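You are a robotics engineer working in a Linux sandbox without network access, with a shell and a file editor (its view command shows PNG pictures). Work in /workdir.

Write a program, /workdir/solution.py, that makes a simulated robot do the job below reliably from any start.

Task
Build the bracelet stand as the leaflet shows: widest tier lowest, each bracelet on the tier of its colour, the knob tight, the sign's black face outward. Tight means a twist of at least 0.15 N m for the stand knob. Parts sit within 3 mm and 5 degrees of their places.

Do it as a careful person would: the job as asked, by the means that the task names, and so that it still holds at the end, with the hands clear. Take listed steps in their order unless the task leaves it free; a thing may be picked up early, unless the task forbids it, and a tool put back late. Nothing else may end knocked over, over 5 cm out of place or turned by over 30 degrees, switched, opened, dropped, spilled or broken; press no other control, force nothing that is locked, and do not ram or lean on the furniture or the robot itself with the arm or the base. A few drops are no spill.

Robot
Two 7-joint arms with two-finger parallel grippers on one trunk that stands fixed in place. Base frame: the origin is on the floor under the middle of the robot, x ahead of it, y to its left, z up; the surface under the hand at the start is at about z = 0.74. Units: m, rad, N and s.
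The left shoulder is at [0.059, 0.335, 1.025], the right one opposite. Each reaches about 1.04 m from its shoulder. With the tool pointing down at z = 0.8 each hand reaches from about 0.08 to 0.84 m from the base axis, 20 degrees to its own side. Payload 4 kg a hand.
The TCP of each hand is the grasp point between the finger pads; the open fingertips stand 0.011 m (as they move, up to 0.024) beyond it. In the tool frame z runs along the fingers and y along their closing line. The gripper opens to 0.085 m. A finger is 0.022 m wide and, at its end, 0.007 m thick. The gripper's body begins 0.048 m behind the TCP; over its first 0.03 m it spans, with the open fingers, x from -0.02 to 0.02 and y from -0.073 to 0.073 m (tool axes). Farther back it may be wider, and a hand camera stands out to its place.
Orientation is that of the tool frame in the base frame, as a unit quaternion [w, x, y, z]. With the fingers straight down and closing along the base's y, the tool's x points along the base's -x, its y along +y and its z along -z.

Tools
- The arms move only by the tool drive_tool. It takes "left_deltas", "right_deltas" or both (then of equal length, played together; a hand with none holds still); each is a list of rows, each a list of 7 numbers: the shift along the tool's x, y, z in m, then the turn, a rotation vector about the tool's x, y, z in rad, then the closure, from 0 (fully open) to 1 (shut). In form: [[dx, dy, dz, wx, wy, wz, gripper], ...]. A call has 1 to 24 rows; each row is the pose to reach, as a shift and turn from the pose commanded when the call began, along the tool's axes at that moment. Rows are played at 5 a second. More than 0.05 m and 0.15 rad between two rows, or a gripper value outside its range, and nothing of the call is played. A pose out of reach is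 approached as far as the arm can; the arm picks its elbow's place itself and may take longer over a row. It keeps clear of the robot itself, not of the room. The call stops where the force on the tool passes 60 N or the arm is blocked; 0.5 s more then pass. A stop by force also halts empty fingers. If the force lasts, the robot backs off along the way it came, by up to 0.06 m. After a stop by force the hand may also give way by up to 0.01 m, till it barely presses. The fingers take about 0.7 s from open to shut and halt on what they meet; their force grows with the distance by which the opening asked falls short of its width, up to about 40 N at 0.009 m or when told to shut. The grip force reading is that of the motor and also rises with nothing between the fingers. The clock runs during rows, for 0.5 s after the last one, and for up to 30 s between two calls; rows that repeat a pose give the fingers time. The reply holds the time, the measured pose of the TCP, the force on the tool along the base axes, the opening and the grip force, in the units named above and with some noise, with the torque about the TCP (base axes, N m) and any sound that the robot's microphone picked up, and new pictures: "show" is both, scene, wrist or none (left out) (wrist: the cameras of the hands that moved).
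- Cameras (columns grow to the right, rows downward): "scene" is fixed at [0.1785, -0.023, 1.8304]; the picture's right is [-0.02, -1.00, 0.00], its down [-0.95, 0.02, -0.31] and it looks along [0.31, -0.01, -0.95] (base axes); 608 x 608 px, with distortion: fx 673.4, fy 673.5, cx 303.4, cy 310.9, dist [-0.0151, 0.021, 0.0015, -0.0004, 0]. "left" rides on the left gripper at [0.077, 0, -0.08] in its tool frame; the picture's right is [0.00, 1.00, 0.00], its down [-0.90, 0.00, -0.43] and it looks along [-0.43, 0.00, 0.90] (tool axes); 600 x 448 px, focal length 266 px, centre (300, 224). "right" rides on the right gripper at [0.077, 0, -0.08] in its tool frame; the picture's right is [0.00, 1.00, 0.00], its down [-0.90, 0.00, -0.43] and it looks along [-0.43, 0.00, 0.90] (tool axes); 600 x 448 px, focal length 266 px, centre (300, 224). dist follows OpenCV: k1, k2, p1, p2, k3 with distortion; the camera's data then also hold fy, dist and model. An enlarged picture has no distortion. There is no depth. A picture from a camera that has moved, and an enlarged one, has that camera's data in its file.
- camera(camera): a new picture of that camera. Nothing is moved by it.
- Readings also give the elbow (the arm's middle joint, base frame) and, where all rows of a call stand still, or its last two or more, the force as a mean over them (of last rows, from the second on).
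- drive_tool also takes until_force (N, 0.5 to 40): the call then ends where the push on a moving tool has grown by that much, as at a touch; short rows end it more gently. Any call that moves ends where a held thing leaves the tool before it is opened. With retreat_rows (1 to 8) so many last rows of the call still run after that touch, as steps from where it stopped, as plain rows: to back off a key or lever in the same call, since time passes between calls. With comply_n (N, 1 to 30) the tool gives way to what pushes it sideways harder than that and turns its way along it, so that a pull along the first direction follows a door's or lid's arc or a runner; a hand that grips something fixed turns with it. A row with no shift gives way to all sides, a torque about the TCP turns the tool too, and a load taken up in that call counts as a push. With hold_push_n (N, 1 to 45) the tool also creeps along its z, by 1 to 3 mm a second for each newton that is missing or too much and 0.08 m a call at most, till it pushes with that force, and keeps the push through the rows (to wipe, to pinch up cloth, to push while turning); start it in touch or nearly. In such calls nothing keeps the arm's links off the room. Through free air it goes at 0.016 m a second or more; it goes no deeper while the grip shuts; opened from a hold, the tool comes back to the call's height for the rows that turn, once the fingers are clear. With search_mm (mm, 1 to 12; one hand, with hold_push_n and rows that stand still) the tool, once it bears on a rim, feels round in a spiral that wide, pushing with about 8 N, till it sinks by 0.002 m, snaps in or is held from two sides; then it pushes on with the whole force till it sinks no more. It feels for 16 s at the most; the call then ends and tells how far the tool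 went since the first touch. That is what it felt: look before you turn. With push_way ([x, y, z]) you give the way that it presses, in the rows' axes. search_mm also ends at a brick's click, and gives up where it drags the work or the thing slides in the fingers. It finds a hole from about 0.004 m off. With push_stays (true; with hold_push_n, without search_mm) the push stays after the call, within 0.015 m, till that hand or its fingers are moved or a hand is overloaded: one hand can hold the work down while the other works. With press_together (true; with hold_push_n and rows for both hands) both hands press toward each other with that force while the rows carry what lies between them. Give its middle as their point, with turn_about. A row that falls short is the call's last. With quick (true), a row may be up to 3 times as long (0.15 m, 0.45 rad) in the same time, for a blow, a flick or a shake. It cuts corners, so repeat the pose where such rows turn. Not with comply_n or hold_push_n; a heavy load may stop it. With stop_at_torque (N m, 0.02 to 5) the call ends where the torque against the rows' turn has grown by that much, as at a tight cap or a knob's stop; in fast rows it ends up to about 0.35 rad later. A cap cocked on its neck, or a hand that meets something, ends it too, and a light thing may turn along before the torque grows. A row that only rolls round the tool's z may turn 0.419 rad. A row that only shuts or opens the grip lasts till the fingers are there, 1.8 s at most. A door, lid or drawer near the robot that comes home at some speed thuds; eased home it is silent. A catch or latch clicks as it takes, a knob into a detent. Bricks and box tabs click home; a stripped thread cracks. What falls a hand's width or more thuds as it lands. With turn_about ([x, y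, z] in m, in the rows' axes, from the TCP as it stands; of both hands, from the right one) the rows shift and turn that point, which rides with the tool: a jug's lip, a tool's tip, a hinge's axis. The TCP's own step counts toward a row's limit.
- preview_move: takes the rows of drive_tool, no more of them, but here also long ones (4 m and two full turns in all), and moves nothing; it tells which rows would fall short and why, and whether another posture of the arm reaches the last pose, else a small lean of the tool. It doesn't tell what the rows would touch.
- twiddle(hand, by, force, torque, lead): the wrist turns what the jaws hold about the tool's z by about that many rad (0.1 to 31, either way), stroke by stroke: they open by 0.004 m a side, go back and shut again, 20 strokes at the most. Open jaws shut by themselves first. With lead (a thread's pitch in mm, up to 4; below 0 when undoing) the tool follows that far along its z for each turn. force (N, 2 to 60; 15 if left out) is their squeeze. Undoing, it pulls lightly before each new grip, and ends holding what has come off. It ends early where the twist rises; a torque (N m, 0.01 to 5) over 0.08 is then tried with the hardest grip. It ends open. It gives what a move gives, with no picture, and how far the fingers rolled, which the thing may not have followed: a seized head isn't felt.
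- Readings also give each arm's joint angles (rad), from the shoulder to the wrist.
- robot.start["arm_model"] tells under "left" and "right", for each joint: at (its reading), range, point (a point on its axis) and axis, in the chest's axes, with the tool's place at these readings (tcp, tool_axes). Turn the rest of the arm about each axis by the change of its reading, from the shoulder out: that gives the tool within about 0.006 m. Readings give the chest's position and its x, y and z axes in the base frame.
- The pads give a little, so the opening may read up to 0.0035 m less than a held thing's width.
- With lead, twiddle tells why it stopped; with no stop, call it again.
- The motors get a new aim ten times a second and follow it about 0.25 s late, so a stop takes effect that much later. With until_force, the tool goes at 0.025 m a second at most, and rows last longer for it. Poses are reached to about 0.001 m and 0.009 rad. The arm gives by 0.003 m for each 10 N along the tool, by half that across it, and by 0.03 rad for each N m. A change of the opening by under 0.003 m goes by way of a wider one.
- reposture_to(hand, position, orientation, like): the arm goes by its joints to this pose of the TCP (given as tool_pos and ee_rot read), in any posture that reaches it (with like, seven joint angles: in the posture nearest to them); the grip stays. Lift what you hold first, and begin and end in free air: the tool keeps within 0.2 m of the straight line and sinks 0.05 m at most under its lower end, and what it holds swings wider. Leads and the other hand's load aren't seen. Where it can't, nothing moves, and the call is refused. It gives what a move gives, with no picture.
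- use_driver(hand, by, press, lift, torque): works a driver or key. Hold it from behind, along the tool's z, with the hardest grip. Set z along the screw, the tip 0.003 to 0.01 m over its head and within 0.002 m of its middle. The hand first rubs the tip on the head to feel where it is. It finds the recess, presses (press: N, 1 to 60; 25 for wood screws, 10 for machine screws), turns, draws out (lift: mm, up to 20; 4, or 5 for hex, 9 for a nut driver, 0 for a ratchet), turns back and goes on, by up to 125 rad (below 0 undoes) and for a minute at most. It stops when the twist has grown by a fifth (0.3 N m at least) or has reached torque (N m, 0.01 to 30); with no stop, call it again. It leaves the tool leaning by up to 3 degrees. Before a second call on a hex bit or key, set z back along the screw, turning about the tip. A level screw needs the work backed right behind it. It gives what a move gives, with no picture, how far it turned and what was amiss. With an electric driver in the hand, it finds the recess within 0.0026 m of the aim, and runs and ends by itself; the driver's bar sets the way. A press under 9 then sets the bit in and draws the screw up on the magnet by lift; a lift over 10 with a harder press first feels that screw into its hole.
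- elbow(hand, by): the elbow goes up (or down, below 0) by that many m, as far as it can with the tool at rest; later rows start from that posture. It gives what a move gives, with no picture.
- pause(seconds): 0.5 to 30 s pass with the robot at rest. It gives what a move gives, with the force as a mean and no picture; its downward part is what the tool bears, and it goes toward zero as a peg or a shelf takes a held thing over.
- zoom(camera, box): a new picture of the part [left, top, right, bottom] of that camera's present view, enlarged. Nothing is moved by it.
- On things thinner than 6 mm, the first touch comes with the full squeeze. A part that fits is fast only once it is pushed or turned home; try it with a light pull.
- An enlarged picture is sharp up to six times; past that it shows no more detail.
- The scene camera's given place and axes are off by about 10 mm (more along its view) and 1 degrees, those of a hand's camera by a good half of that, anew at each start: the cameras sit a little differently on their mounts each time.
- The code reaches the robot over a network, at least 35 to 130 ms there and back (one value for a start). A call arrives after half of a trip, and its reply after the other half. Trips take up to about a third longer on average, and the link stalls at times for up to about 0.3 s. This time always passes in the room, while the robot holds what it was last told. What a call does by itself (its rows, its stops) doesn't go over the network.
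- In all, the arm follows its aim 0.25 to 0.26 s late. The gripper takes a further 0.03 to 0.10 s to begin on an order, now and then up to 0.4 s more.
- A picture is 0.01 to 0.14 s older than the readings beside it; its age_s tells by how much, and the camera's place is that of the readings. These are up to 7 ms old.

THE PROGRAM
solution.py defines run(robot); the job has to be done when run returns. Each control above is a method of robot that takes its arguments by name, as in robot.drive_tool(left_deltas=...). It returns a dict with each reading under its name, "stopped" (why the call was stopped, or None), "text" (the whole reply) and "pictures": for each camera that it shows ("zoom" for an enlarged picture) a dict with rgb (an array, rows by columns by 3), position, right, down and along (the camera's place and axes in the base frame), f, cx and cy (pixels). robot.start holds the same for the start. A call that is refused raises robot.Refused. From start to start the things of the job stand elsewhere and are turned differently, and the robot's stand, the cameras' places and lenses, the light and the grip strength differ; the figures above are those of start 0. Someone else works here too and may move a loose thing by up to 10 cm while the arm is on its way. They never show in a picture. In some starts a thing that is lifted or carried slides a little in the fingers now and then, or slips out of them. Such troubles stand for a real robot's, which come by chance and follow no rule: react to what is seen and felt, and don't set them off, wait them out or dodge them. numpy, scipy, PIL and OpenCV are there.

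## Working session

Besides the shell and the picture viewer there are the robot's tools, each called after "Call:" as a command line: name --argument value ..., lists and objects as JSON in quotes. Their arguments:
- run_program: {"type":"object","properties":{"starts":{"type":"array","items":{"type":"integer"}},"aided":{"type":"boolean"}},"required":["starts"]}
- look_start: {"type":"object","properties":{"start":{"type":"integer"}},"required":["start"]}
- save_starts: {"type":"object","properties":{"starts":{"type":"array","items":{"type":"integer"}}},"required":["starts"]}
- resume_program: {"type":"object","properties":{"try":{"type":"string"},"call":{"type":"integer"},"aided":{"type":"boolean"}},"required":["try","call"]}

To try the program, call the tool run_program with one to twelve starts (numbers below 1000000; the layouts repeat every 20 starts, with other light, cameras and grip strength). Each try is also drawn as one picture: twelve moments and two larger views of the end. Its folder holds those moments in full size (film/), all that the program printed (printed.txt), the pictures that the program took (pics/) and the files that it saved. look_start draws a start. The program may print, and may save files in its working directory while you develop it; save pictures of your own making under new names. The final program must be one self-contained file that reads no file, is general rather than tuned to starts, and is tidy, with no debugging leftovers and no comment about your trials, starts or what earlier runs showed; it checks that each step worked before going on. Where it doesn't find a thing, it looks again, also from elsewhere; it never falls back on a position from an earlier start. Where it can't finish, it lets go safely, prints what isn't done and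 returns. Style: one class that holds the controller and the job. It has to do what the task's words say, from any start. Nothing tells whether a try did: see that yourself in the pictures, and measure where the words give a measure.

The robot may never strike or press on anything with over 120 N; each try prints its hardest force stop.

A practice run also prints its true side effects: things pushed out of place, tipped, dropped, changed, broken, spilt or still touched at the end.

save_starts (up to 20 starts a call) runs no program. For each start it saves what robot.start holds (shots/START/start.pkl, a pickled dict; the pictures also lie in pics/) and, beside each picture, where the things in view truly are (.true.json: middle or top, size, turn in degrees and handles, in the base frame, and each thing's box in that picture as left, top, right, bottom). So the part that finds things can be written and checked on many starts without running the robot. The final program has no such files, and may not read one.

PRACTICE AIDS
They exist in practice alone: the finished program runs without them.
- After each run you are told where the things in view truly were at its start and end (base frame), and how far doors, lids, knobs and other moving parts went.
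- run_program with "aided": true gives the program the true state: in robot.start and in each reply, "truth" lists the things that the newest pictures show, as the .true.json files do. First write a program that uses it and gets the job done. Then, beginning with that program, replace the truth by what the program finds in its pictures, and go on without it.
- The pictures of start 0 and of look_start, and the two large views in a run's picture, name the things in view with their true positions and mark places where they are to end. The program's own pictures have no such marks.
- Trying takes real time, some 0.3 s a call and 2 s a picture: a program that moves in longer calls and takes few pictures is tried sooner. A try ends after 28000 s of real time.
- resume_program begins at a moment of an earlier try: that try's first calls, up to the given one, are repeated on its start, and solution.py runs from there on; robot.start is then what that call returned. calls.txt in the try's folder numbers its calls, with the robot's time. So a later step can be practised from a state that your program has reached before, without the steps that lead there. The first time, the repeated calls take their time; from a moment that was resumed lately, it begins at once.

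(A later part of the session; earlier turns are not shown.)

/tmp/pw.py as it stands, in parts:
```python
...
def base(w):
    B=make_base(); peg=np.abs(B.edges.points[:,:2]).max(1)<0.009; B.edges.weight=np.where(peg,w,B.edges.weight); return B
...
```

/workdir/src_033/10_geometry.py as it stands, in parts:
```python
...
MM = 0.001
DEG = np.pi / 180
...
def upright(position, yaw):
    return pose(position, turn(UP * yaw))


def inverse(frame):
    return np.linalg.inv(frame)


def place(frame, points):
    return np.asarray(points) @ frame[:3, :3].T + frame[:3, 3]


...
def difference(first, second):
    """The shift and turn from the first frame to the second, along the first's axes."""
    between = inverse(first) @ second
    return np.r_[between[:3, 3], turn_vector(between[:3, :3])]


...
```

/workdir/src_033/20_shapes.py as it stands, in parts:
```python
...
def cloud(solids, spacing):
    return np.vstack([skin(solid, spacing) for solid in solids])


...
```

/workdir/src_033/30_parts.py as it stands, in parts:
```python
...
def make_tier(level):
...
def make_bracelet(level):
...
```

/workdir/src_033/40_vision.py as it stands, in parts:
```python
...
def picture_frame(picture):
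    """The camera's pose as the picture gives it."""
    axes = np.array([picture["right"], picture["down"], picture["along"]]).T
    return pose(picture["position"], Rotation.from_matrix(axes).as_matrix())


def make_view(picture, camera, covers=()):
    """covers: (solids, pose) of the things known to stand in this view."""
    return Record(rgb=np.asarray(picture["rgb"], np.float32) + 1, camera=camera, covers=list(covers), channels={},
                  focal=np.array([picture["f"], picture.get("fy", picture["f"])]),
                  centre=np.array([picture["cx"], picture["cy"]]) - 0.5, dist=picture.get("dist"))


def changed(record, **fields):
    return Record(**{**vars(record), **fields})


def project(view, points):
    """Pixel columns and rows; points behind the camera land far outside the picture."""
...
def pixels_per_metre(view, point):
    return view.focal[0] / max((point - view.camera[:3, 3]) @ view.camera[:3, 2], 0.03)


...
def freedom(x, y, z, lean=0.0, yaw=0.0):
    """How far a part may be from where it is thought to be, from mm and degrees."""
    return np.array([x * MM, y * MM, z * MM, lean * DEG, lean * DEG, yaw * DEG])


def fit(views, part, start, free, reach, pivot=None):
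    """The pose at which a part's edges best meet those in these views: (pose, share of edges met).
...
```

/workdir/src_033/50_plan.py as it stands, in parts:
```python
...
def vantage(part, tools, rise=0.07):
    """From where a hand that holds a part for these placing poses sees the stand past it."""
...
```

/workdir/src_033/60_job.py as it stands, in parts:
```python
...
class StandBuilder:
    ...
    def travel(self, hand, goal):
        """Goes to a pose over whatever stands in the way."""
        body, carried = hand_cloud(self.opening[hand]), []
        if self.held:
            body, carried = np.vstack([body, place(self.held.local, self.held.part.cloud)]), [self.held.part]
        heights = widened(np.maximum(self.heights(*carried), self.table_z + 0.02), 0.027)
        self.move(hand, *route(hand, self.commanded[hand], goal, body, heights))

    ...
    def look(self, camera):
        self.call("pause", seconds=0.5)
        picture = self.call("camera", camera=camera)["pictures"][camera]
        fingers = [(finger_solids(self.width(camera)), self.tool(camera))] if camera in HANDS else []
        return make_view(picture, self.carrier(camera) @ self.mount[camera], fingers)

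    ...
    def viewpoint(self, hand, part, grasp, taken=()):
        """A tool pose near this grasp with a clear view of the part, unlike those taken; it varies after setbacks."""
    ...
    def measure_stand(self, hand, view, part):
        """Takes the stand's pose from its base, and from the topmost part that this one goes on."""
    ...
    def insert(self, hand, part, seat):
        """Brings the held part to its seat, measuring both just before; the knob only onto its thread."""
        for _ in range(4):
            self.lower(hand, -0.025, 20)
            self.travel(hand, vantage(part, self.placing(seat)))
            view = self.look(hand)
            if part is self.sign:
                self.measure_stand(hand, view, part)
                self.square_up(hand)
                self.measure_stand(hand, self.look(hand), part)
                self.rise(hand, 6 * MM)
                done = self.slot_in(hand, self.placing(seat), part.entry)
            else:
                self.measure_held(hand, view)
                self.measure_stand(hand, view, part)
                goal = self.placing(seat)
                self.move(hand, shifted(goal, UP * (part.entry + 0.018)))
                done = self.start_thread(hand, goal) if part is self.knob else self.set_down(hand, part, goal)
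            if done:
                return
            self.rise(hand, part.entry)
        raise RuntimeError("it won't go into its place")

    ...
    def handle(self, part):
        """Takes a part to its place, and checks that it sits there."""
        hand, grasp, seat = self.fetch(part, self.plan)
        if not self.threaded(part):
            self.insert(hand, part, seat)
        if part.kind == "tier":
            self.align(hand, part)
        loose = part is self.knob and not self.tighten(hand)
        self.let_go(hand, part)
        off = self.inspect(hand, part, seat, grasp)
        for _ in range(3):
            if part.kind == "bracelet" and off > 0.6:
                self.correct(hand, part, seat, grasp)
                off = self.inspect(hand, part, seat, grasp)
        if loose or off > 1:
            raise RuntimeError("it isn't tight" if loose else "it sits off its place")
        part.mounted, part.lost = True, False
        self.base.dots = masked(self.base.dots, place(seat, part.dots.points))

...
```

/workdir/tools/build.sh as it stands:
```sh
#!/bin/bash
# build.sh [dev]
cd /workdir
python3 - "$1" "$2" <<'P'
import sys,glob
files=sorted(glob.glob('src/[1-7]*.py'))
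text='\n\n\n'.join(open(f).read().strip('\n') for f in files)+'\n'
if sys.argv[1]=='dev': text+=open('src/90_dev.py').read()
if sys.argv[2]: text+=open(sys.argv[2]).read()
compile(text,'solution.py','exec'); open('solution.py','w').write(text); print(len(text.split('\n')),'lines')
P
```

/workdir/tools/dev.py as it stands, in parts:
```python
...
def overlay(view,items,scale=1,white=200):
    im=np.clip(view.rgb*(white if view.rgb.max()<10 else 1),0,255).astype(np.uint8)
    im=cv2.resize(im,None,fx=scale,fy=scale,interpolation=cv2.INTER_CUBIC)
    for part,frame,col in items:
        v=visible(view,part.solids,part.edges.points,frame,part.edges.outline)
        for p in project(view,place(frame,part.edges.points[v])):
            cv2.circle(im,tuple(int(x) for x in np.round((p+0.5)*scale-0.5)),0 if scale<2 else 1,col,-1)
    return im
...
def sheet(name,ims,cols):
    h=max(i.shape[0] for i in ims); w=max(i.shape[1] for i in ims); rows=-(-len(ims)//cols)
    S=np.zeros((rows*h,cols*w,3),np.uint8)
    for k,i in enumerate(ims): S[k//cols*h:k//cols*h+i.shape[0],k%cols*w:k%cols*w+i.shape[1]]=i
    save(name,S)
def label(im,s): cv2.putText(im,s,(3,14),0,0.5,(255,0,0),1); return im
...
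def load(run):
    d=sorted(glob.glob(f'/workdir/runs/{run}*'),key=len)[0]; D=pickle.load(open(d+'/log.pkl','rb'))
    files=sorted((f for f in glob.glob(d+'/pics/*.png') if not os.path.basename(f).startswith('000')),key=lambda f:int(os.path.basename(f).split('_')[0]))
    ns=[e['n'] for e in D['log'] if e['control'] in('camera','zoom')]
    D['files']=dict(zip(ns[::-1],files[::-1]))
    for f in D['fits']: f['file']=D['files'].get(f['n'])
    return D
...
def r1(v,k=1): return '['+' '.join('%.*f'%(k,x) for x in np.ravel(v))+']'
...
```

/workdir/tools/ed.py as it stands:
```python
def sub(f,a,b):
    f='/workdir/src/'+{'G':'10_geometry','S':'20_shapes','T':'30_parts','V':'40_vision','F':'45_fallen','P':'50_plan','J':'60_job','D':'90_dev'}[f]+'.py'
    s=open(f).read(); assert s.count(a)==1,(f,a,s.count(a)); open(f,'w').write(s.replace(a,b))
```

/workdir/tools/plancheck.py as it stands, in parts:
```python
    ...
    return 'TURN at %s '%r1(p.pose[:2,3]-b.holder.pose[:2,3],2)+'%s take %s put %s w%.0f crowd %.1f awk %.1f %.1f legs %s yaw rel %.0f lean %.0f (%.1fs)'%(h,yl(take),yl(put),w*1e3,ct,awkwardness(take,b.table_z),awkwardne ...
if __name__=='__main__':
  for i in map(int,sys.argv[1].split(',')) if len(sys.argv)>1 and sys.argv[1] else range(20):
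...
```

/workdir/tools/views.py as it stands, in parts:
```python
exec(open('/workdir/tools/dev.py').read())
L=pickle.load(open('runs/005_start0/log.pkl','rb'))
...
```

```bash
cd /workdir && cat > tools/diffcheck.py <<'E'
exec(open('/workdir/tools/dev.py').read())
from multiprocessing import Pool
# start: base yaw, [(tier xy, bracelet xy or None)]
T={1009:(-90,[(413,-150,414,-150),(413,-150,413,-150)]),
1010:(-90,[(513,0,513,0),(513,1,514,1),(513,0,517,0),(513,0,516,0),(513,0,515,1)]),
1011:(-93,[(418,-110,419,-111),(418,-110,420,-110),(418,-110,419,-111),(418,-111,419,-111)]),
1012:(-87,[(379,-105,381,-105),(379,-105,381,-105)]),
1013:(-99,[(429,-2,432,-1),(429,-1,431,-2),(429,-1,434,-2),(430,-2,433,-2)]),
1014:(-94,[(527,-101,528,-101),(527,-101,528,-100),(527,-101,531,-102),(527,-100,530,-101),(527,-100,529,-99)]),
1015:(-92,[(504,-52,505,-52),(504,-51,505,-52),(504,-51,506,-52),(504,-51,507,-52)]),
1016:(-90,[(450,41,451,40),(451,41,451,42),(451,41,454,40),(451,42,454,42)]),
1017:(-84,[(532,-49,534,-50),(532,-49,534,-49),(533,-49,535,-51),(532,-49,534,-50)]),
1018:(-90,[(422,-52,423,-53),(422,-52,423,-52)])}
def pic(f):
    j=json.load(open(f[:-4]+'.json')); j['rgb']=cv2.imread(f)[...,::-1]; return make_view(j,picture_frame(j))
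def one(s):
    yaw,L=T[s]; out=[]
    files=sorted(glob.glob(f'/workdir/runs/033_start{s}/pics/*.png'),key=lambda f:int(os.path.basename(f).split('_')[0]))
    for lev,(tx,ty,bx,by) in enumerate(L):
        tier,br=make_tier(lev),make_bracelet(lev); B=upright((tx*MM,ty*MM,0.74),(yaw+90)*DEG); last=None
        for i,f in enumerate(files):
            if 'zoom' not in f: continue
            v=pic(f); c=place(B@br.seat,br.cloud.mean(0)); p=project(v,c)
            size=v.rgb.shape[0]/2/pixels_per_metre(v,c)
            if np.linalg.norm(p-np.array(v.rgb.shape[1::-1])/2)/pixels_per_metre(v,c)<0.012 and abs(size-(1.25*br.radius+0.008))<0.004: last=(v,pic(files[i-1]),f)
        if not last: print('none',s,lev); continue
        z,w,f=last; P=B@tier.seat
        for r in (9,4):
            cov=[(br.solids,P@inverse(tier.seat)@br.seat)]
            P,sh=fit([changed(z,covers=cov)],tier,P,freedom(8,8,8),r*MM)
        Pw,shw=fit([changed(w,covers=cov)],tier,P,freedom(6,6,0.3),4*MM)
        S=P@inverse(tier.seat)@br.seat
        F,shb=fit([changed(z,covers=[(tier.solids,P)])],br,S,freedom(5,5,1,1),5*MM)
        seen=difference(S,F)[:3]*1e3; wide=difference(P,Pw)[:2]*1e3
        true=(B[:2,:2].T@np.array([bx-tx,by-ty]))-[2.2,0]
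        out.append((s,lev,seen,wide,true,sh,shw,shb,label(cv2.resize(overlay(z,[(tier,P,(0,255,0)),(br,F,(255,0,0))],2),None,fx=.3,fy=.3,interpolation=cv2.INTER_AREA),f'{s} {r1(seen)} {r1(true)}')))
    return out
if __name__=='__main__':
    R=sum(Pool(8).map(one,T),[])
    for r in R: print(r[0],r[1],'seen',r1(r[2]),'wide',r1(r[3]),'true',r1(r[4]),'%.2f %.2f %.2f'%r[5:8])
    res=[]
    for l in range(5):
        d=np.array([r[4]-r[2][:2] for r in R if r[1]==l]); print(l,r1(d.mean(0),2),r1(d.std(0),2)); res+=list(d-d.mean(0))
    print('resid',r1(np.std(res,0),2),'seen mean',r1(np.mean([r[2] for r in R],0),2),'sd',r1(np.std([r[2] for r in R],0),2),'wide',r1(np.std([r[3] for r in R],0),2))
    sheet('/workdir/pics/diff.png',[r[-1] for r in R if r[1] in(1,2)][:16],4)
E
nproc; python tools/diffcheck.py
```

```text
2
none 1014 0
none 1014 1
none 1014 2
none 1014 4
none 1016 3
none 1015 1
none 1017 3
1009 0 seen [0.1 0.2 -0.0] wide [0.3 0.2] true [-1.2 0.0] 0.96 0.82 0.80
1009 1 seen [-0.7 0.2 -0.1] wide [0.2 -0.0] true [-2.2 0.0] 0.97 0.95 0.80
1010 0 seen [-0.9 0.3 0.0] wide [0.2 0.2] true [-2.2 0.0] 0.99 0.97 0.79
1010 1 seen [0.1 0.0 -0.2] wide [0.3 0.2] true [-1.2 0.0] 0.98 0.85 0.82
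1010 2 seen [0.9 1.0 0.0] wide [-0.0 0.1] true [1.8 0.0] 1.00 0.99 0.87
1010 3 seen [0.4 0.7 0.1] wide [-0.1 0.0] true [0.8 0.0] 1.00 0.98 0.83
1010 4 seen [0.0 1.0 -0.1] wide [-0.0 0.0] true [-0.2 1.0] 0.99 0.93 0.87
1011 0 seen [0.2 0.3 -0.0] wide [0.4 -0.3] true [-1.1 -0.9] 0.91 0.70 0.84
1011 1 seen [0.8 0.5 -0.3] wide [-0.0 -0.0] true [-0.2 0.1] 0.99 1.00 0.79
1011 2 seen [-1.0 0.6 0.1] wide [-0.1 0.1] true [-1.1 -0.9] 1.00 0.91 0.91
1011 3 seen [-0.9 0.5 0.0] wide [-0.0 0.1] true [-1.2 0.1] 1.00 1.00 0.87
1012 0 seen [0.4 -0.0 0.0] wide [0.1 -0.0] true [-0.2 -0.1] 1.00 0.97 0.78
1012 1 seen [-0.1 0.4 -0.2] wide [-0.6 -0.1] true [-0.2 -0.1] 1.00 0.59 0.78
1013 0 seen [0.7 1.1 0.0] wide [-0.1 0.0] true [0.6 1.5] 0.93 0.98 0.82
1013 1 seen [0.2 -0.4 -0.2] wide [0.1 -0.1] true [-0.1 -0.7] 0.91 1.00 0.82
1013 2 seen [1.7 0.8 0.1] wide [0.1 0.1] true [2.9 -0.2] 0.99 0.98 0.85
1013 3 seen [0.7 0.4 -0.0] wide [0.0 0.0] true [0.8 0.5] 0.98 1.00 0.89
1014 3 seen [-0.1 -0.4 0.0] wide [-0.3 -0.4] true [0.9 -0.8] 0.10 0.10 0.28
1015 0 seen [-0.6 0.2 -0.0] wide [-0.4 0.1] true [-1.2 0.0] 1.00 0.93 0.83
1015 2 seen [-0.3 0.6 0.1] wide [-0.1 0.0] true [-0.2 -0.9] 0.99 0.91 0.89
1015 3 seen [1.3 0.7 0.1] wide [-0.1 -0.0] true [0.8 -0.9] 0.42 0.35 0.77
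1016 0 seen [-1.0 -0.3 0.1] wide [-0.1 0.1] true [-1.2 -1.0] 0.98 0.97 0.74
1016 1 seen [-0.5 0.3 -0.1] wide [-0.2 -0.1] true [-2.2 1.0] 0.98 1.00 0.77
1016 2 seen [0.7 -0.4 0.0] wide [0.1 0.1] true [0.8 -1.0] 1.00 0.94 0.86
1017 0 seen [0.0 -0.1 0.0] wide [0.2 0.1] true [-0.3 -1.2] 1.00 0.97 0.74
1017 1 seen [0.8 -0.1 -0.1] wide [0.4 -0.1] true [-0.2 -0.2] 1.00 0.93 0.83
1017 2 seen [2.2 1.8 -0.0] wide [0.0 -0.4] true [-0.4 -2.2] 0.18 0.17 0.29
1018 0 seen [0.3 -0.8 0.0] wide [-0.0 0.1] true [-1.2 -1.0] 0.95 0.99 0.83
1018 1 seen [-0.4 0.3 -0.2] wide [0.1 -0.2] true [-1.2 0.0] 1.00 1.00 0.76
0 [-0.80 -0.41] [0.52 0.48]
1 [-0.97 -0.15] [0.51 0.37]
2 [-0.08 -1.62] [1.24 1.14]
3 [0.14 -0.62] [0.52 0.57]
4 [-0.21 -0.04] [0.00 0.00]
resid [0.72 0.66] seen mean [0.17 0.34 -0.04] sd [0.78 0.54 0.11] wide [0.22 0.16]
```

View /workdir/pics/diff.png

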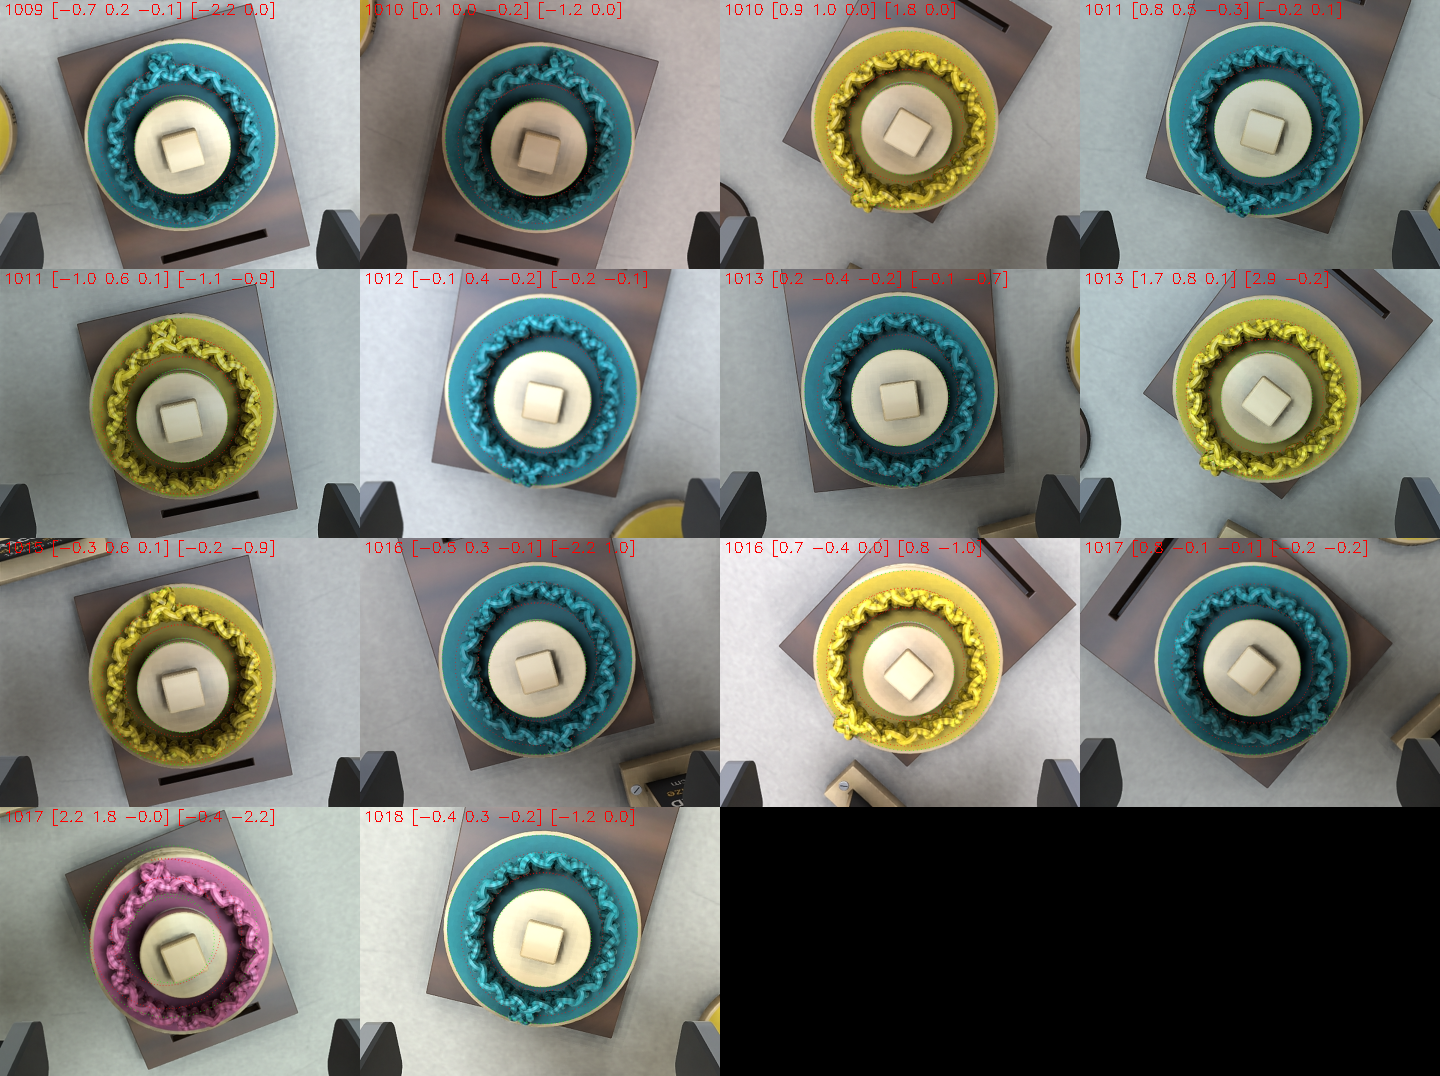

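```bash
cd /workdir && python - <<'E'
exec(open('tools/ed.py').read())
sub('J','''        if part is self.sign:
            part.pose = self.base.pose @ seat
        if part.kind in ("bracelet", "sign"):
            self.travel(hand, self.viewpoint(hand, part, part.pose @ grasp))
        elif part is not self.knob:
            self.travel(hand, vantage(part, part.pose @ grasp))
        view = self.look(hand)
        if part is self.sign:
            self.measure_stand(hand, view, part)
            part.pose = self.base.pose @ seat
''','''        with_stand = part.kind in ("bracelet", "sign")
        if with_stand:
            part.pose = self.base.pose @ seat
            self.travel(hand, self.viewpoint(hand, part, part.pose @ grasp))
        elif part is not self.knob:
            self.travel(hand, vantage(part, part.pose @ grasp))
        view = self.look(hand)
        if with_stand:
            self.measure_stand(hand, view, part)
            part.pose = self.base.pose @ seat
''')
sub('J','off > 0.6:','off > 0.5:')
E
cat src/45_fallen.py; sed -n 1,282p src/50_plan.py
```

```text
# ---------------------------------------------------------------- a lost part, which may lie anyhow

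def weigh(top, part, things):
    """Notes how much better each material of a part explains each cell than the table and the known things do."""
    def region(points):
        image = np.zeros_like(top.seen)
        image[tuple(np.round(cells_of(top, points)).astype(int).clip(0, len(image) - 1).T)] = 1
        return cv2.dilate(image, np.ones((int(2 * MM / top.cell) * 2 + 1,) * 2))

    usual, in_front = np.zeros((2, *top.seen.shape))
    for thing in things:
        for solid in thing.solids:
            points = place(thing.pose, skin(solid, 2 * MM))
            usual = np.maximum(usual, region(points) * top.maps.get(solid.material, 0))
            in_front = np.maximum(in_front, region(points[points[:, 2] > top.points[0, 0, 2]]))
    top.gains = {}
    for name in filter(None, part.dots.materials):
        look, table = top.maps[name], top.maps["table"] * {"white": 0, "black": 0.4}.get(name, 1)
        gain = look - np.maximum(usual, table * (1 - look))
        top.gains[name] = np.float32(np.maximum(gain, 0.8 * in_front - 1) * top.seen)
    return top


def whereabouts(top, part, heights, inland, earlier=None):
    """Where on these heights most of a part's colours show, rather near its last place: (score, spot).

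    What looks as it did in an earlier view of the same camera counts less, as do spots that were
    examined in vain and those that aren't inland; there the floor may pass for a dark part.
    """
    evidence = np.max(list(top.gains.values()), 0).clip(0, 1)
    if earlier:
        now, before = (sample(cv2.GaussianBlur(np.log(view.rgb + 12), (0, 0), 1), project(view, top.points))
                       for view in (top.view, earlier))
        evidence *= 0.15 + 0.85 * ramp(np.abs(now - before).max(-1), 0.04, 0.12)
    spots = np.dstack([top.points[..., :2], heights[map_cells(top.points)]])
    evidence = cv2.GaussianBlur(evidence, (0, 0), 0.6 * part.radius / top.cell)
    scores = sample(evidence, cells_of(top, spots + UP * 0.012)[..., ::-1])
    scores *= np.maximum(ramp(inland[map_cells(spots)], -0.04, 0), 0.05 if part.kind in ("sign", "disc") else 0.5)
    for miss in part.misses:
        scores *= 1 - 0.65 * ramp(np.linalg.norm(spots[..., :2] - miss[:2], axis=-1), 0.08, 0.05)
    scores = (scores + 0.05) / (1 + (np.linalg.norm(spots[..., :2] - part.pose[:2, 3], axis=-1) / 0.35) ** 2)
    best = np.unravel_index(np.argmax(scores), scores.shape)
    return scores[best], spots[best]


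def centred(part, spot):
    """A part's pose, moved so that its middle is as high over a spot as when it stands on it."""
    return shifted(part.pose, spot + part.middle - place(part.pose, part.middle))


def orientations(part, step):
    """Rotations about this step apart for the looks that a part can have; only the small parts tumble right over."""
    spins = np.arange(0, np.pi, step) if part.kind == "sign" else (0,)
    return [turn(UP * bearing) @ turn((0, lean, 0)) @ turn(UP * spin) for spin in spins
            for lean in np.linspace(0, np.pi if part.kind in SMALL_PARTS else np.pi / 2, int(np.pi / step) + 1)
            for bearing in np.linspace(0, 2 * np.pi, int(2 * np.pi * np.sin(lean) / step) + 1, endpoint=False)]


def match_in_space(tops, part, rotations, centre, reach, table_z):
    """For each rotation, where near centre a part best explains these top views: (score, pose), best first."""
    steps = np.linspace(-reach, reach, 21)
    spots = centre + np.stack(np.meshgrid(steps, steps, steps), -1).reshape(21, -1, 3)
    results = []
    for rotation in rotations:
        frame, score = pose(centre - rotation @ part.middle, rotation), 0
        for top in tops:
            total = sum(cv2.filter2D(top.gains[name], -1, np.float32(region), borderType=cv2.BORDER_CONSTANT)
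                        for name, region in stencil(top, part.dots, frame)[0].items())
            origin = (frame[:2, 3] - top.points[0, 0, :2]) / top.cell
            score += sample(total, (origin + cells_of(top, spots) - cells_of(top, centre))[..., ::-1])
        over = lowest(part.cloud, frame) + spots[..., 2] - centre[2] - table_z
        score *= ramp(over, -6 * MM, -MM) / (1 + np.abs(over))
        best = np.unravel_index(np.argmax(score), score.shape)
        results.append((score[best], shifted(frame, spots[best] - centre)))
    return sorted(results, key=lambda result: -result[0])


def likely_poses(tops, part, table_z):
    """Poses of a part near its supposed place: as it lay last, upright, and the best four others: (score, pose)."""
    axes, kept = np.s_[:3, :3] if part.kind == "sign" else np.s_[:3, 2], []
    rough = match_in_space(tops, part, orientations(part, 22 * DEG), place(part.pose, part.middle), 0.04, table_z)
    for frame, reach in ((part.pose, 15), (next(frame for _, frame in rough if lean_of(frame) < DEG), 5)):
        yield match_in_space(tops, part, [frame[:3, :3]], place(frame, part.middle), reach * MM, table_z)[0]
    for _, frame in rough:
        if len(kept) < 4 and all(np.abs(frame[axes] - other[axes]).max() > 0.6 for other in kept):
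            kept.append(frame)
    turns = [vector for vector in np.mgrid[-1:2, -1:2, -1:2].reshape(3, -1).T if part.kind == "sign" or not vector[2]]
    for frame in kept:
        for step, reach in ((12, 12), (8, 8), (4, 5), (2, 5)):
            rotations = [frame[:3, :3] @ turn(vector * step * DEG) for vector in turns]
            score, frame = match_in_space(tops, part, rotations, place(frame, part.middle), reach * MM, table_z)[0]
        yield score, frame


def lettering(view, sign, frame):
    """How strongly the heading shows under the sign's top edge."""
    y, z = np.mgrid[-25:25:0.4, 38:47:0.4]
    points = np.dstack([np.full_like(y, -2.6), y, z]) * MM
    strip = sample(np.log(view.rgb.mean(-1) + 12), project(view, place(frame, points)))
    shown = visible(view, sign.solids, points.reshape(-1, 3), frame)
    return (cv2.morphologyEx(strip, cv2.MORPH_TOPHAT, np.ones((9, 9))).ravel() * shown).mean()


def pose_of_lost(tops, zooms, part, table_z):
    """The pose that best explains these top views and enlarged views of a part."""
    free, results = freedom(6, 6, 6, 10, 10 * (part.kind == "sign")), []
    for score, frame in likely_poses(tops, part, table_z):
        found, share = fit(zooms, part, frame, free, 0.2 * part.radius, frame @ pose(part.middle))
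        results.append((score * (0.5 + share) * (share > part.least_share), found))
    score, found = highest(results)
    if score <= 0:
        raise RuntimeError("it can't be made out")
    if part.kind == "bracelet":
        return found @ upright((0, 0, 0), next(filter(None, (knot_turn(view, part, found) for view in zooms)), 0))
    if part.kind == "sign":
        # If the lettering doesn't show, the sign is taken to have turned as little as it can.
        return max(found, found @ pose(2 * part.middle, turn((np.pi, 0, 0))), key=lambda frame: (
            max(lettering(view, part, frame) for view in zooms) + 0.01 * frame[:3, 2] @ part.pose[:3, 2]))
    return found
# ---------------------------------------------------------------- reach and clearance

SIDE = {"left": 1, "right": -1}
UPPER_ARM, FOREARM, WRIST_TO_TCP = 0.4208, 0.3144, 0.3095
ELBOW_SWIVEL = 20 * DEG
REST_JOINTS = [-1.4, 0.3, -1.1, 1.6, 0.3, 1.4, 1.9]
TRUNK_CLOUD = np.mgrid[-0.1:0.15:0.003, -0.45:0.45:0.003, 0.9:1].reshape(3, -1).T
MAP_CELL, MAP_CORNER, MAP_SHAPE = 3 * MM, np.array([-0.2, -1.0]), (480, 660)
ROW_SHIFT, ROW_TURN, ROWS_A_CALL = 0.044, 0.12, 18
TIPPED = 8 * DEG                          # the lean from which a part no longer counts as upright
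HOPELESS = 70                             # the cost from which a pose isn't tried


def shoulder_of(hand):
    return np.array([0.06, 0.335 * SIDE[hand], 1.025])


def rest_pose(hand):
    return pose((0.33, 0.55 * SIDE[hand], 1.1), attitude(SIDE[hand] * np.pi / 2))


def posture(hand, tools):
    """The elbow-up postures for these tool poses; strain is 0 at ease and 1 at a joint's limit."""
    shoulder, along = shoulder_of(hand), tools[..., :3, 2]
    wrist = tools[..., :3, 3] - WRIST_TO_TCP * along
    stretch = np.linalg.norm(wrist - shoulder, axis=-1)
    ray = unit(wrist - shoulder)
    leftward = unit(np.cross(UP, ray))
    swivel = (ELBOW_SWIVEL * SIDE[hand] - 0.9 * dot(along, leftward))[..., None]
    out = np.cos(swivel) * np.cross(ray, leftward) + np.sin(swivel) * leftward
    foot = (UPPER_ARM ** 2 - FOREARM ** 2 + stretch ** 2) / (2 * stretch)
    elbow = shoulder + ray * foot[..., None] + out * np.sqrt(np.maximum(UPPER_ARM ** 2 - foot ** 2, 0))[..., None]
    forearm = unit(wrist - elbow)
    elbow_axis, bent = np.cross(out, ray), np.cross(forearm, along)
    hinge = unit(bent * np.sign(dot(bent, elbow_axis))[..., None] + 0.3 * elbow_axis)
    twist = np.arccos(np.clip(dot(hinge, elbow_axis), -1, 1))
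    bend = np.arccos(np.clip(dot(forearm, along), -1, 1))
    roll = np.arctan2(dot(hinge, tools[..., :3, 0]), -dot(hinge, tools[..., :3, 1]))
    limits = ((stretch, 0.66, 0.722), (stretch, 0.36, 0.27), (twist, 0.8, 1.2), (bend, 1.7, 1.98),
              (np.abs(roll), 2.2, 2.9))
    strain = np.max([(value - easy) / (limit - easy) for value, easy, limit in limits], 0).clip(0)
    return Record(effort=2 * strain ** 2 + 20 * (strain > 1), roll=roll, elbow=elbow, wrist=wrist)


def map_cells(points):
    cells = np.clip(((points[..., :2] - MAP_CORNER) / MAP_CELL).astype(int), 0, np.array(MAP_SHAPE) - 1)
    return cells[..., 0], cells[..., 1]


def height_map(points):
    heights = np.zeros(MAP_SHAPE, np.float32)
    points = points[np.argsort(points[:, 2])]
    heights[map_cells(points)] = points[:, 2]
    return heights


def distance_to_edge(region):
    return cv2.distanceTransform(np.uint8(region), cv2.DIST_L2, 5) * MAP_CELL


def depth_within(points):
    """How far each cell of the map lies within the outline of these points; below 0 outside it."""
    outline = cv2.convexHull(np.int32(np.column_stack(map_cells(points)[::-1])))
    area = cv2.fillConvexPoly(np.zeros(MAP_SHAPE, np.uint8), outline, 1)
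    return distance_to_edge(area) - distance_to_edge(1 - area)


def widened(heights, margin):
    size = 2 * round(margin / MAP_CELL) + 1
    return cv2.dilate(heights, cv2.getStructuringElement(cv2.MORPH_ELLIPSE, (size, size))) + min(margin, 0.02)


def rise_needed(heights, hand, body, tool):
    """How far the tool has to rise for the hand's body and the forearm to be over the heights."""
    arm = posture(hand, tool)
    points = np.vstack([place(tool, body), np.linspace(arm.wrist, arm.elbow, 30) - 0.07 * UP])
    return (heights[map_cells(points)] - points[:, 2]).max()


def crowding(heights, level=0.0):
    """A function that gives the cost of a tool pose: the nearer to things that rise over this level, the more."""
    maps = [(widened(heights * (heights > level), margin * MM), cost)
            for margin, cost in ((21, 0), (12, 0.5), (6, 2), (3, 5), (0, 10))]

    def cost_of(hand, body, tool):
        for wide, cost in maps:
            rise = rise_needed(wide, hand, body, tool)
            if rise <= 0:
                return cost
        return 25 + rise / MM

    return cost_of


def cheapest(costs, more_cost):
    """The index with the least cost, where the slow more_cost(*index) is added only as far as needed."""
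    least, best = HOPELESS, None
    for flat in np.argsort(costs, axis=None):
        index = np.unravel_index(flat, costs.shape)
        if costs[index] >= least:
            break
        cost = costs[index] + more_cost(*index)
        if cost < least:
            least, best = cost, index
    if best is None:
        raise RuntimeError("no hand can get at it")
    return best


def swing(hand, start, goal, angle, ease, leaning):
    """Poses from start to goal round the shoulder, yawing by angle.

    An ease under 1 changes the reach early. leaning is the share of the way in which the tool
    gives up its first tilt, and that in which it takes on its last.
    """
    centre = shoulder_of(hand) * [1, 1, 0]
    (x0, y0, z0), (x1, y1, z1) = start[:3, 3] - centre, goal[:3, 3] - centre
    first, last = (turn_vector(attitude(tool_yaw(tool)).T @ tool[:3, :3]) for tool in (start, goal))
    count = int(max(apart(start, goal) / 0.035, np.hypot(angle, np.linalg.norm(last - first)) / 0.11)) + 2
    path = []
    for share in np.linspace(0, 1, count):
        eased = share ** ease if ease >= 1 else 1 - (1 - share) ** (1 / ease)
        radius = np.interp(eased, (0, 1), (np.hypot(x0, y0), np.hypot(x1, y1)))
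        bearing = np.interp(share, (0, 1), (np.arctan2(y0, x0), np.arctan2(y1, x1)))
        position = centre + [radius * np.cos(bearing), radius * np.sin(bearing), z0 + (z1 - z0) * share]
        tilt = first * ramp(share, leaning, 0) + last * ramp(share, 1 - leaning, 1)
        path.append(pose(position, attitude(tool_yaw(start) + angle * share) @ turn(tilt)))
    path = np.array(path)
    arm = posture(hand, path[1:-1]).wrist - shoulder_of(hand)
    stretch = np.linalg.norm(arm, axis=1, keepdims=True)
    path[1:-1, :2, 3] += unit(arm[:, :2]) * (np.clip(stretch, 0.31, 0.7) - stretch)
    return path


def route(hand, start, goal, body, heights):
    """The easiest way from start to goal that keeps the body over the heights."""
    short = wrapped(tool_yaw(goal) - tool_yaw(start))
    options = []
    for angle in (short, short - np.copysign(2 * np.pi, short)):
        for ease, leaning in ((1, 1), (0.4, 1), (2.5, 1), (1, 0.3), (0.4, 0.3), (2.5, 0.3)):
            path = swing(hand, start, goal, angle, ease, leaning)
            needed = path[:, 2, 3] + [max(rise_needed(heights, hand, body, tool), 0) for tool in path]
            rows = np.arange(len(path))
            path[:, 2, 3] = (needed - 0.035 * np.maximum(np.abs(rows - rows[:, None]) - 1, 0)).max(1)
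            effort = posture(hand, path).effort.max()
            options.append((effort + 0.02 * len(path) + 3 * path[:, 2, 3].max() + 0.1 * (ease != 1), list(path)))
            if effort < 1:
                break
    path = min(options, key=lambda option: option[0])[1]
    # A pose is repeated where the way bends, since the arm follows late and would cut the corner.
    if apart(start, path[0]) > 0.005:
        path.insert(0, path[0])
    return path + [path[-1]] * int(apart(goal, path[-1]) > 0.005) + [goal]


def in_rows(poses):
    """The poses after the first, with as many between them as the limits of a row ask for."""
    rows = []
    for first, second in zip(poses, poses[1:]):
        step = difference(first, second)
        count = int(max(np.linalg.norm(step[:3]) / ROW_SHIFT, np.linalg.norm(step[3:]) / ROW_TURN)) + 1
        rows += [nudged(first, step * (i + 1) / count) for i in range(count)]
    return rows


def grasp_at(point, rotation, width):
    """The tool pose whose pads hold this point near their tips."""
    return pose(point - rotation[:, 2] * (fingertip(width) - 7 * MM), rotation)


def width_of(part, grasp):
    """How wide a part is between the fingers; the sign may be held along any of its axes."""
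    return SIGN_SIZE[np.argmax(np.abs(grasp[:3, 1]))] * MM if part.kind == "sign" else part.width


def room_for(width):
    return min(width + (10 if width < 12 * MM else 20) * MM, FULL_OPENING)


def lowest(points, frames):
    """The height of the lowest of these points, in each of these frames."""
    return (frames[..., 2, :3] @ points.T).min(-1) + frames[..., 2, 3]


def grasps_of(part):
    """The tool poses that hold a part, in its own frame, and what each costs."""
    options = []
    if part.kind == "sign":
        for side in (-1, 1):
            for lean in (45, 50, 55, 60, 65):
                grasp = grasp_at(np.array([0, 20 * side, 36]) * MM, attitude(side * np.pi / 2, -lean * DEG), part.width)
                options.append((grasp, 0.01 * lean))
    else:
        for yaw in np.arange(0, 360, 10) * DEG:
            off_knot = abs(np.sin(yaw)) if part.kind == "bracelet" else 0
            for tilt in np.array((0, -12, 12, -24, 24)) * DEG:
                height = part.floor + 7 * MM * np.cos(tilt) + 9 * MM * abs(np.sin(tilt))
                if off_knot < 0.8:
                    options.append((grasp_at(UP * height, attitude(yaw, tilt), part.width),
                                    (20 if part.kind == "knob" else 6) * tilt ** 2 + 0.5 * off_knot))
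    return tuple(np.array(column) for column in zip(*options))


def ground_of(part, frame):
    """How low the fingertips may go on a part in this pose."""
    return frame[2, 3] + part.floor if lean_of(frame) < TIPPED else lowest(part.cloud, frame) + MM


def turning_grasps(part):
    """The tool poses, in a part's frame, that close about level on it as it lies."""
    grasps = [] if part.kind in SMALL_PARTS else list(grasps_of(part)[0])
    closings = {"sign": [*np.eye(3), *-np.eye(3)], "knob": [turn(UP * yaw * DEG)[0] for yaw in range(0, 360, 15)]}
    for closing in closings.get(part.kind, []):
        across = part.pose[:3, :3] @ closing
        down = unit(across * across[2] - UP + 1e-6)
        for tilt in np.arange(-60, 61, 5 if part.kind == "sign" else 10) * DEG:
            rotation = turn(across * tilt) @ np.c_[np.cross(across, down), across, down]
            width = width_of(part, inverse(part.pose) @ pose(rotation=rotation))
            tool = grasp_at(place(part.pose, UP * part.waist), rotation, width)
            lift = max(ground_of(part, part.pose) - lowest(finger_cloud(width), tool), 0)
            grasps.append(inverse(part.pose) @ shifted(tool, UP * lift))
    slopes = np.abs((part.pose @ grasps)[:, 2, 1])
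    return np.array(grasps)[slopes < slopes.min() + 0.15]


def resting_poses(part, spot, yaws):
    """The poses at a spot in which a part can be left: upright or, if it is small, also on its sides or its top."""
    ways = ((0, 0), (90, 0), (90, 90), (90, 180), (90, 270), (180, 0)) if part.kind in SMALL_PARTS else ((0, 0),)
    rests = [pose(spot, turn(UP * yaw) @ turn((0, lean * DEG, 0)) @ turn(UP * spin * DEG))
             for lean, spin in ways for yaw in yaws]
    return np.array([shifted(rest, UP * max(spot[2] - lowest(part.cloud, rest), 0)) for rest in rests])


def righting_cost(rest, crowd):
    """What it will cost to set a part upright that is left in this pose."""
    top = rest[:3, 2]
    if abs(top[2]) > 0.5:
        return 0 if top[2] > 0 else 35
    bearing, body = np.arctan2(top[1], top[0]), hand_cloud(FULL_OPENING)
    tools = [pose(rest[:3, 3] + UP * 0.02, attitude(bearing + yaw * DEG, tilt * DEG))
             for yaw, tilt in ((0, -50), (180, 40))]
    return 8 + min(posture(hand, tool).effort + crowd(hand, body, tool) for hand in HANDS for tool in tools)


def awkwardness(tools, table_z):
    """What it costs that the tool leans in these poses, and that the palm comes near the table."""
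    return 3 * (1 + tools[..., 2, 2]) + 2 * np.maximum(table_z + 0.02 - lowest(PALM_CLOUD, tools), 0) / MM


def aimed(spot, yaw, tilt, distance, right=0.0, down=0.0):
    """The tool pose whose camera sees a spot from this distance, off its axis by these slopes."""
    rotation = attitude(yaw, tilt)
    ray = unit(CAMERA_AXIS + [0, right, 0] + down * np.cross(CAMERA_AXIS, [0, 1, 0]))
    return pose(spot - rotation @ (CAMERA_PLACE + distance * ray), rotation)


def viewpoints(part):
    """Tool poses from which a part can be measured, and what each costs."""
    tilts = (15, 3, -10) if part.lost else {"tier": (17, 5), "sign": (20, 0, -20, -40)}.get(part.kind, (-17, -5))
    spot, near = place(part.pose, part.cloud.mean(0)), 0.23 if part.lost else 0.21 if part.kind == "tier" else 0.19
    options = []
    for yaw in np.arange(0, 360, 15) * DEG:
        for rank, tilt in enumerate(tilts):
            for distance, cost in ((near, 0), (0.3, 1.5)):
                tool = aimed(spot, yaw, tilt * DEG, distance)
                facing = unit(place(inverse(part.pose) @ tool, CAMERA_PLACE))[0]
                options.append((tool, cost + (2 * ramp(facing, -0.3, 0.1) if part.kind == "sign" else rank)))
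    return tuple(np.array(column) for column in zip(*options))


def vantage(part, tools, rise=0.07):
    """From where a hand that holds a part for these placing poses sees the stand past it."""
    result = np.array(tools)
    across, along = result[..., :3, 0], result[..., :3, 2]
    if part.kind == "sign":
        result[..., :3, 3] += UP * (part.entry + 0.04) - rise * unit(along * (1, 1, 0))
    else:
        back = (part.entry + rise + CAMERA_PLACE[0] * across[..., 2:]) / along[..., 2:]
        result[..., :3, 3] += back * along - CAMERA_PLACE[0] * across
    return result
```

```bash
cd /workdir && tools/build.sh && python -c "import ast;ast.parse(open('solution.py').read())" && cp -r src src_034 && cp solution.py src_034/solution_final.txt && md5sum solution.py && df -h /workdir | tail -1
```

```text
1927 lines
cee3ca9078e6ba58bd6c84dbed7035cb  solution.py
/dev/vda        252G   16G   66G  19% /
```

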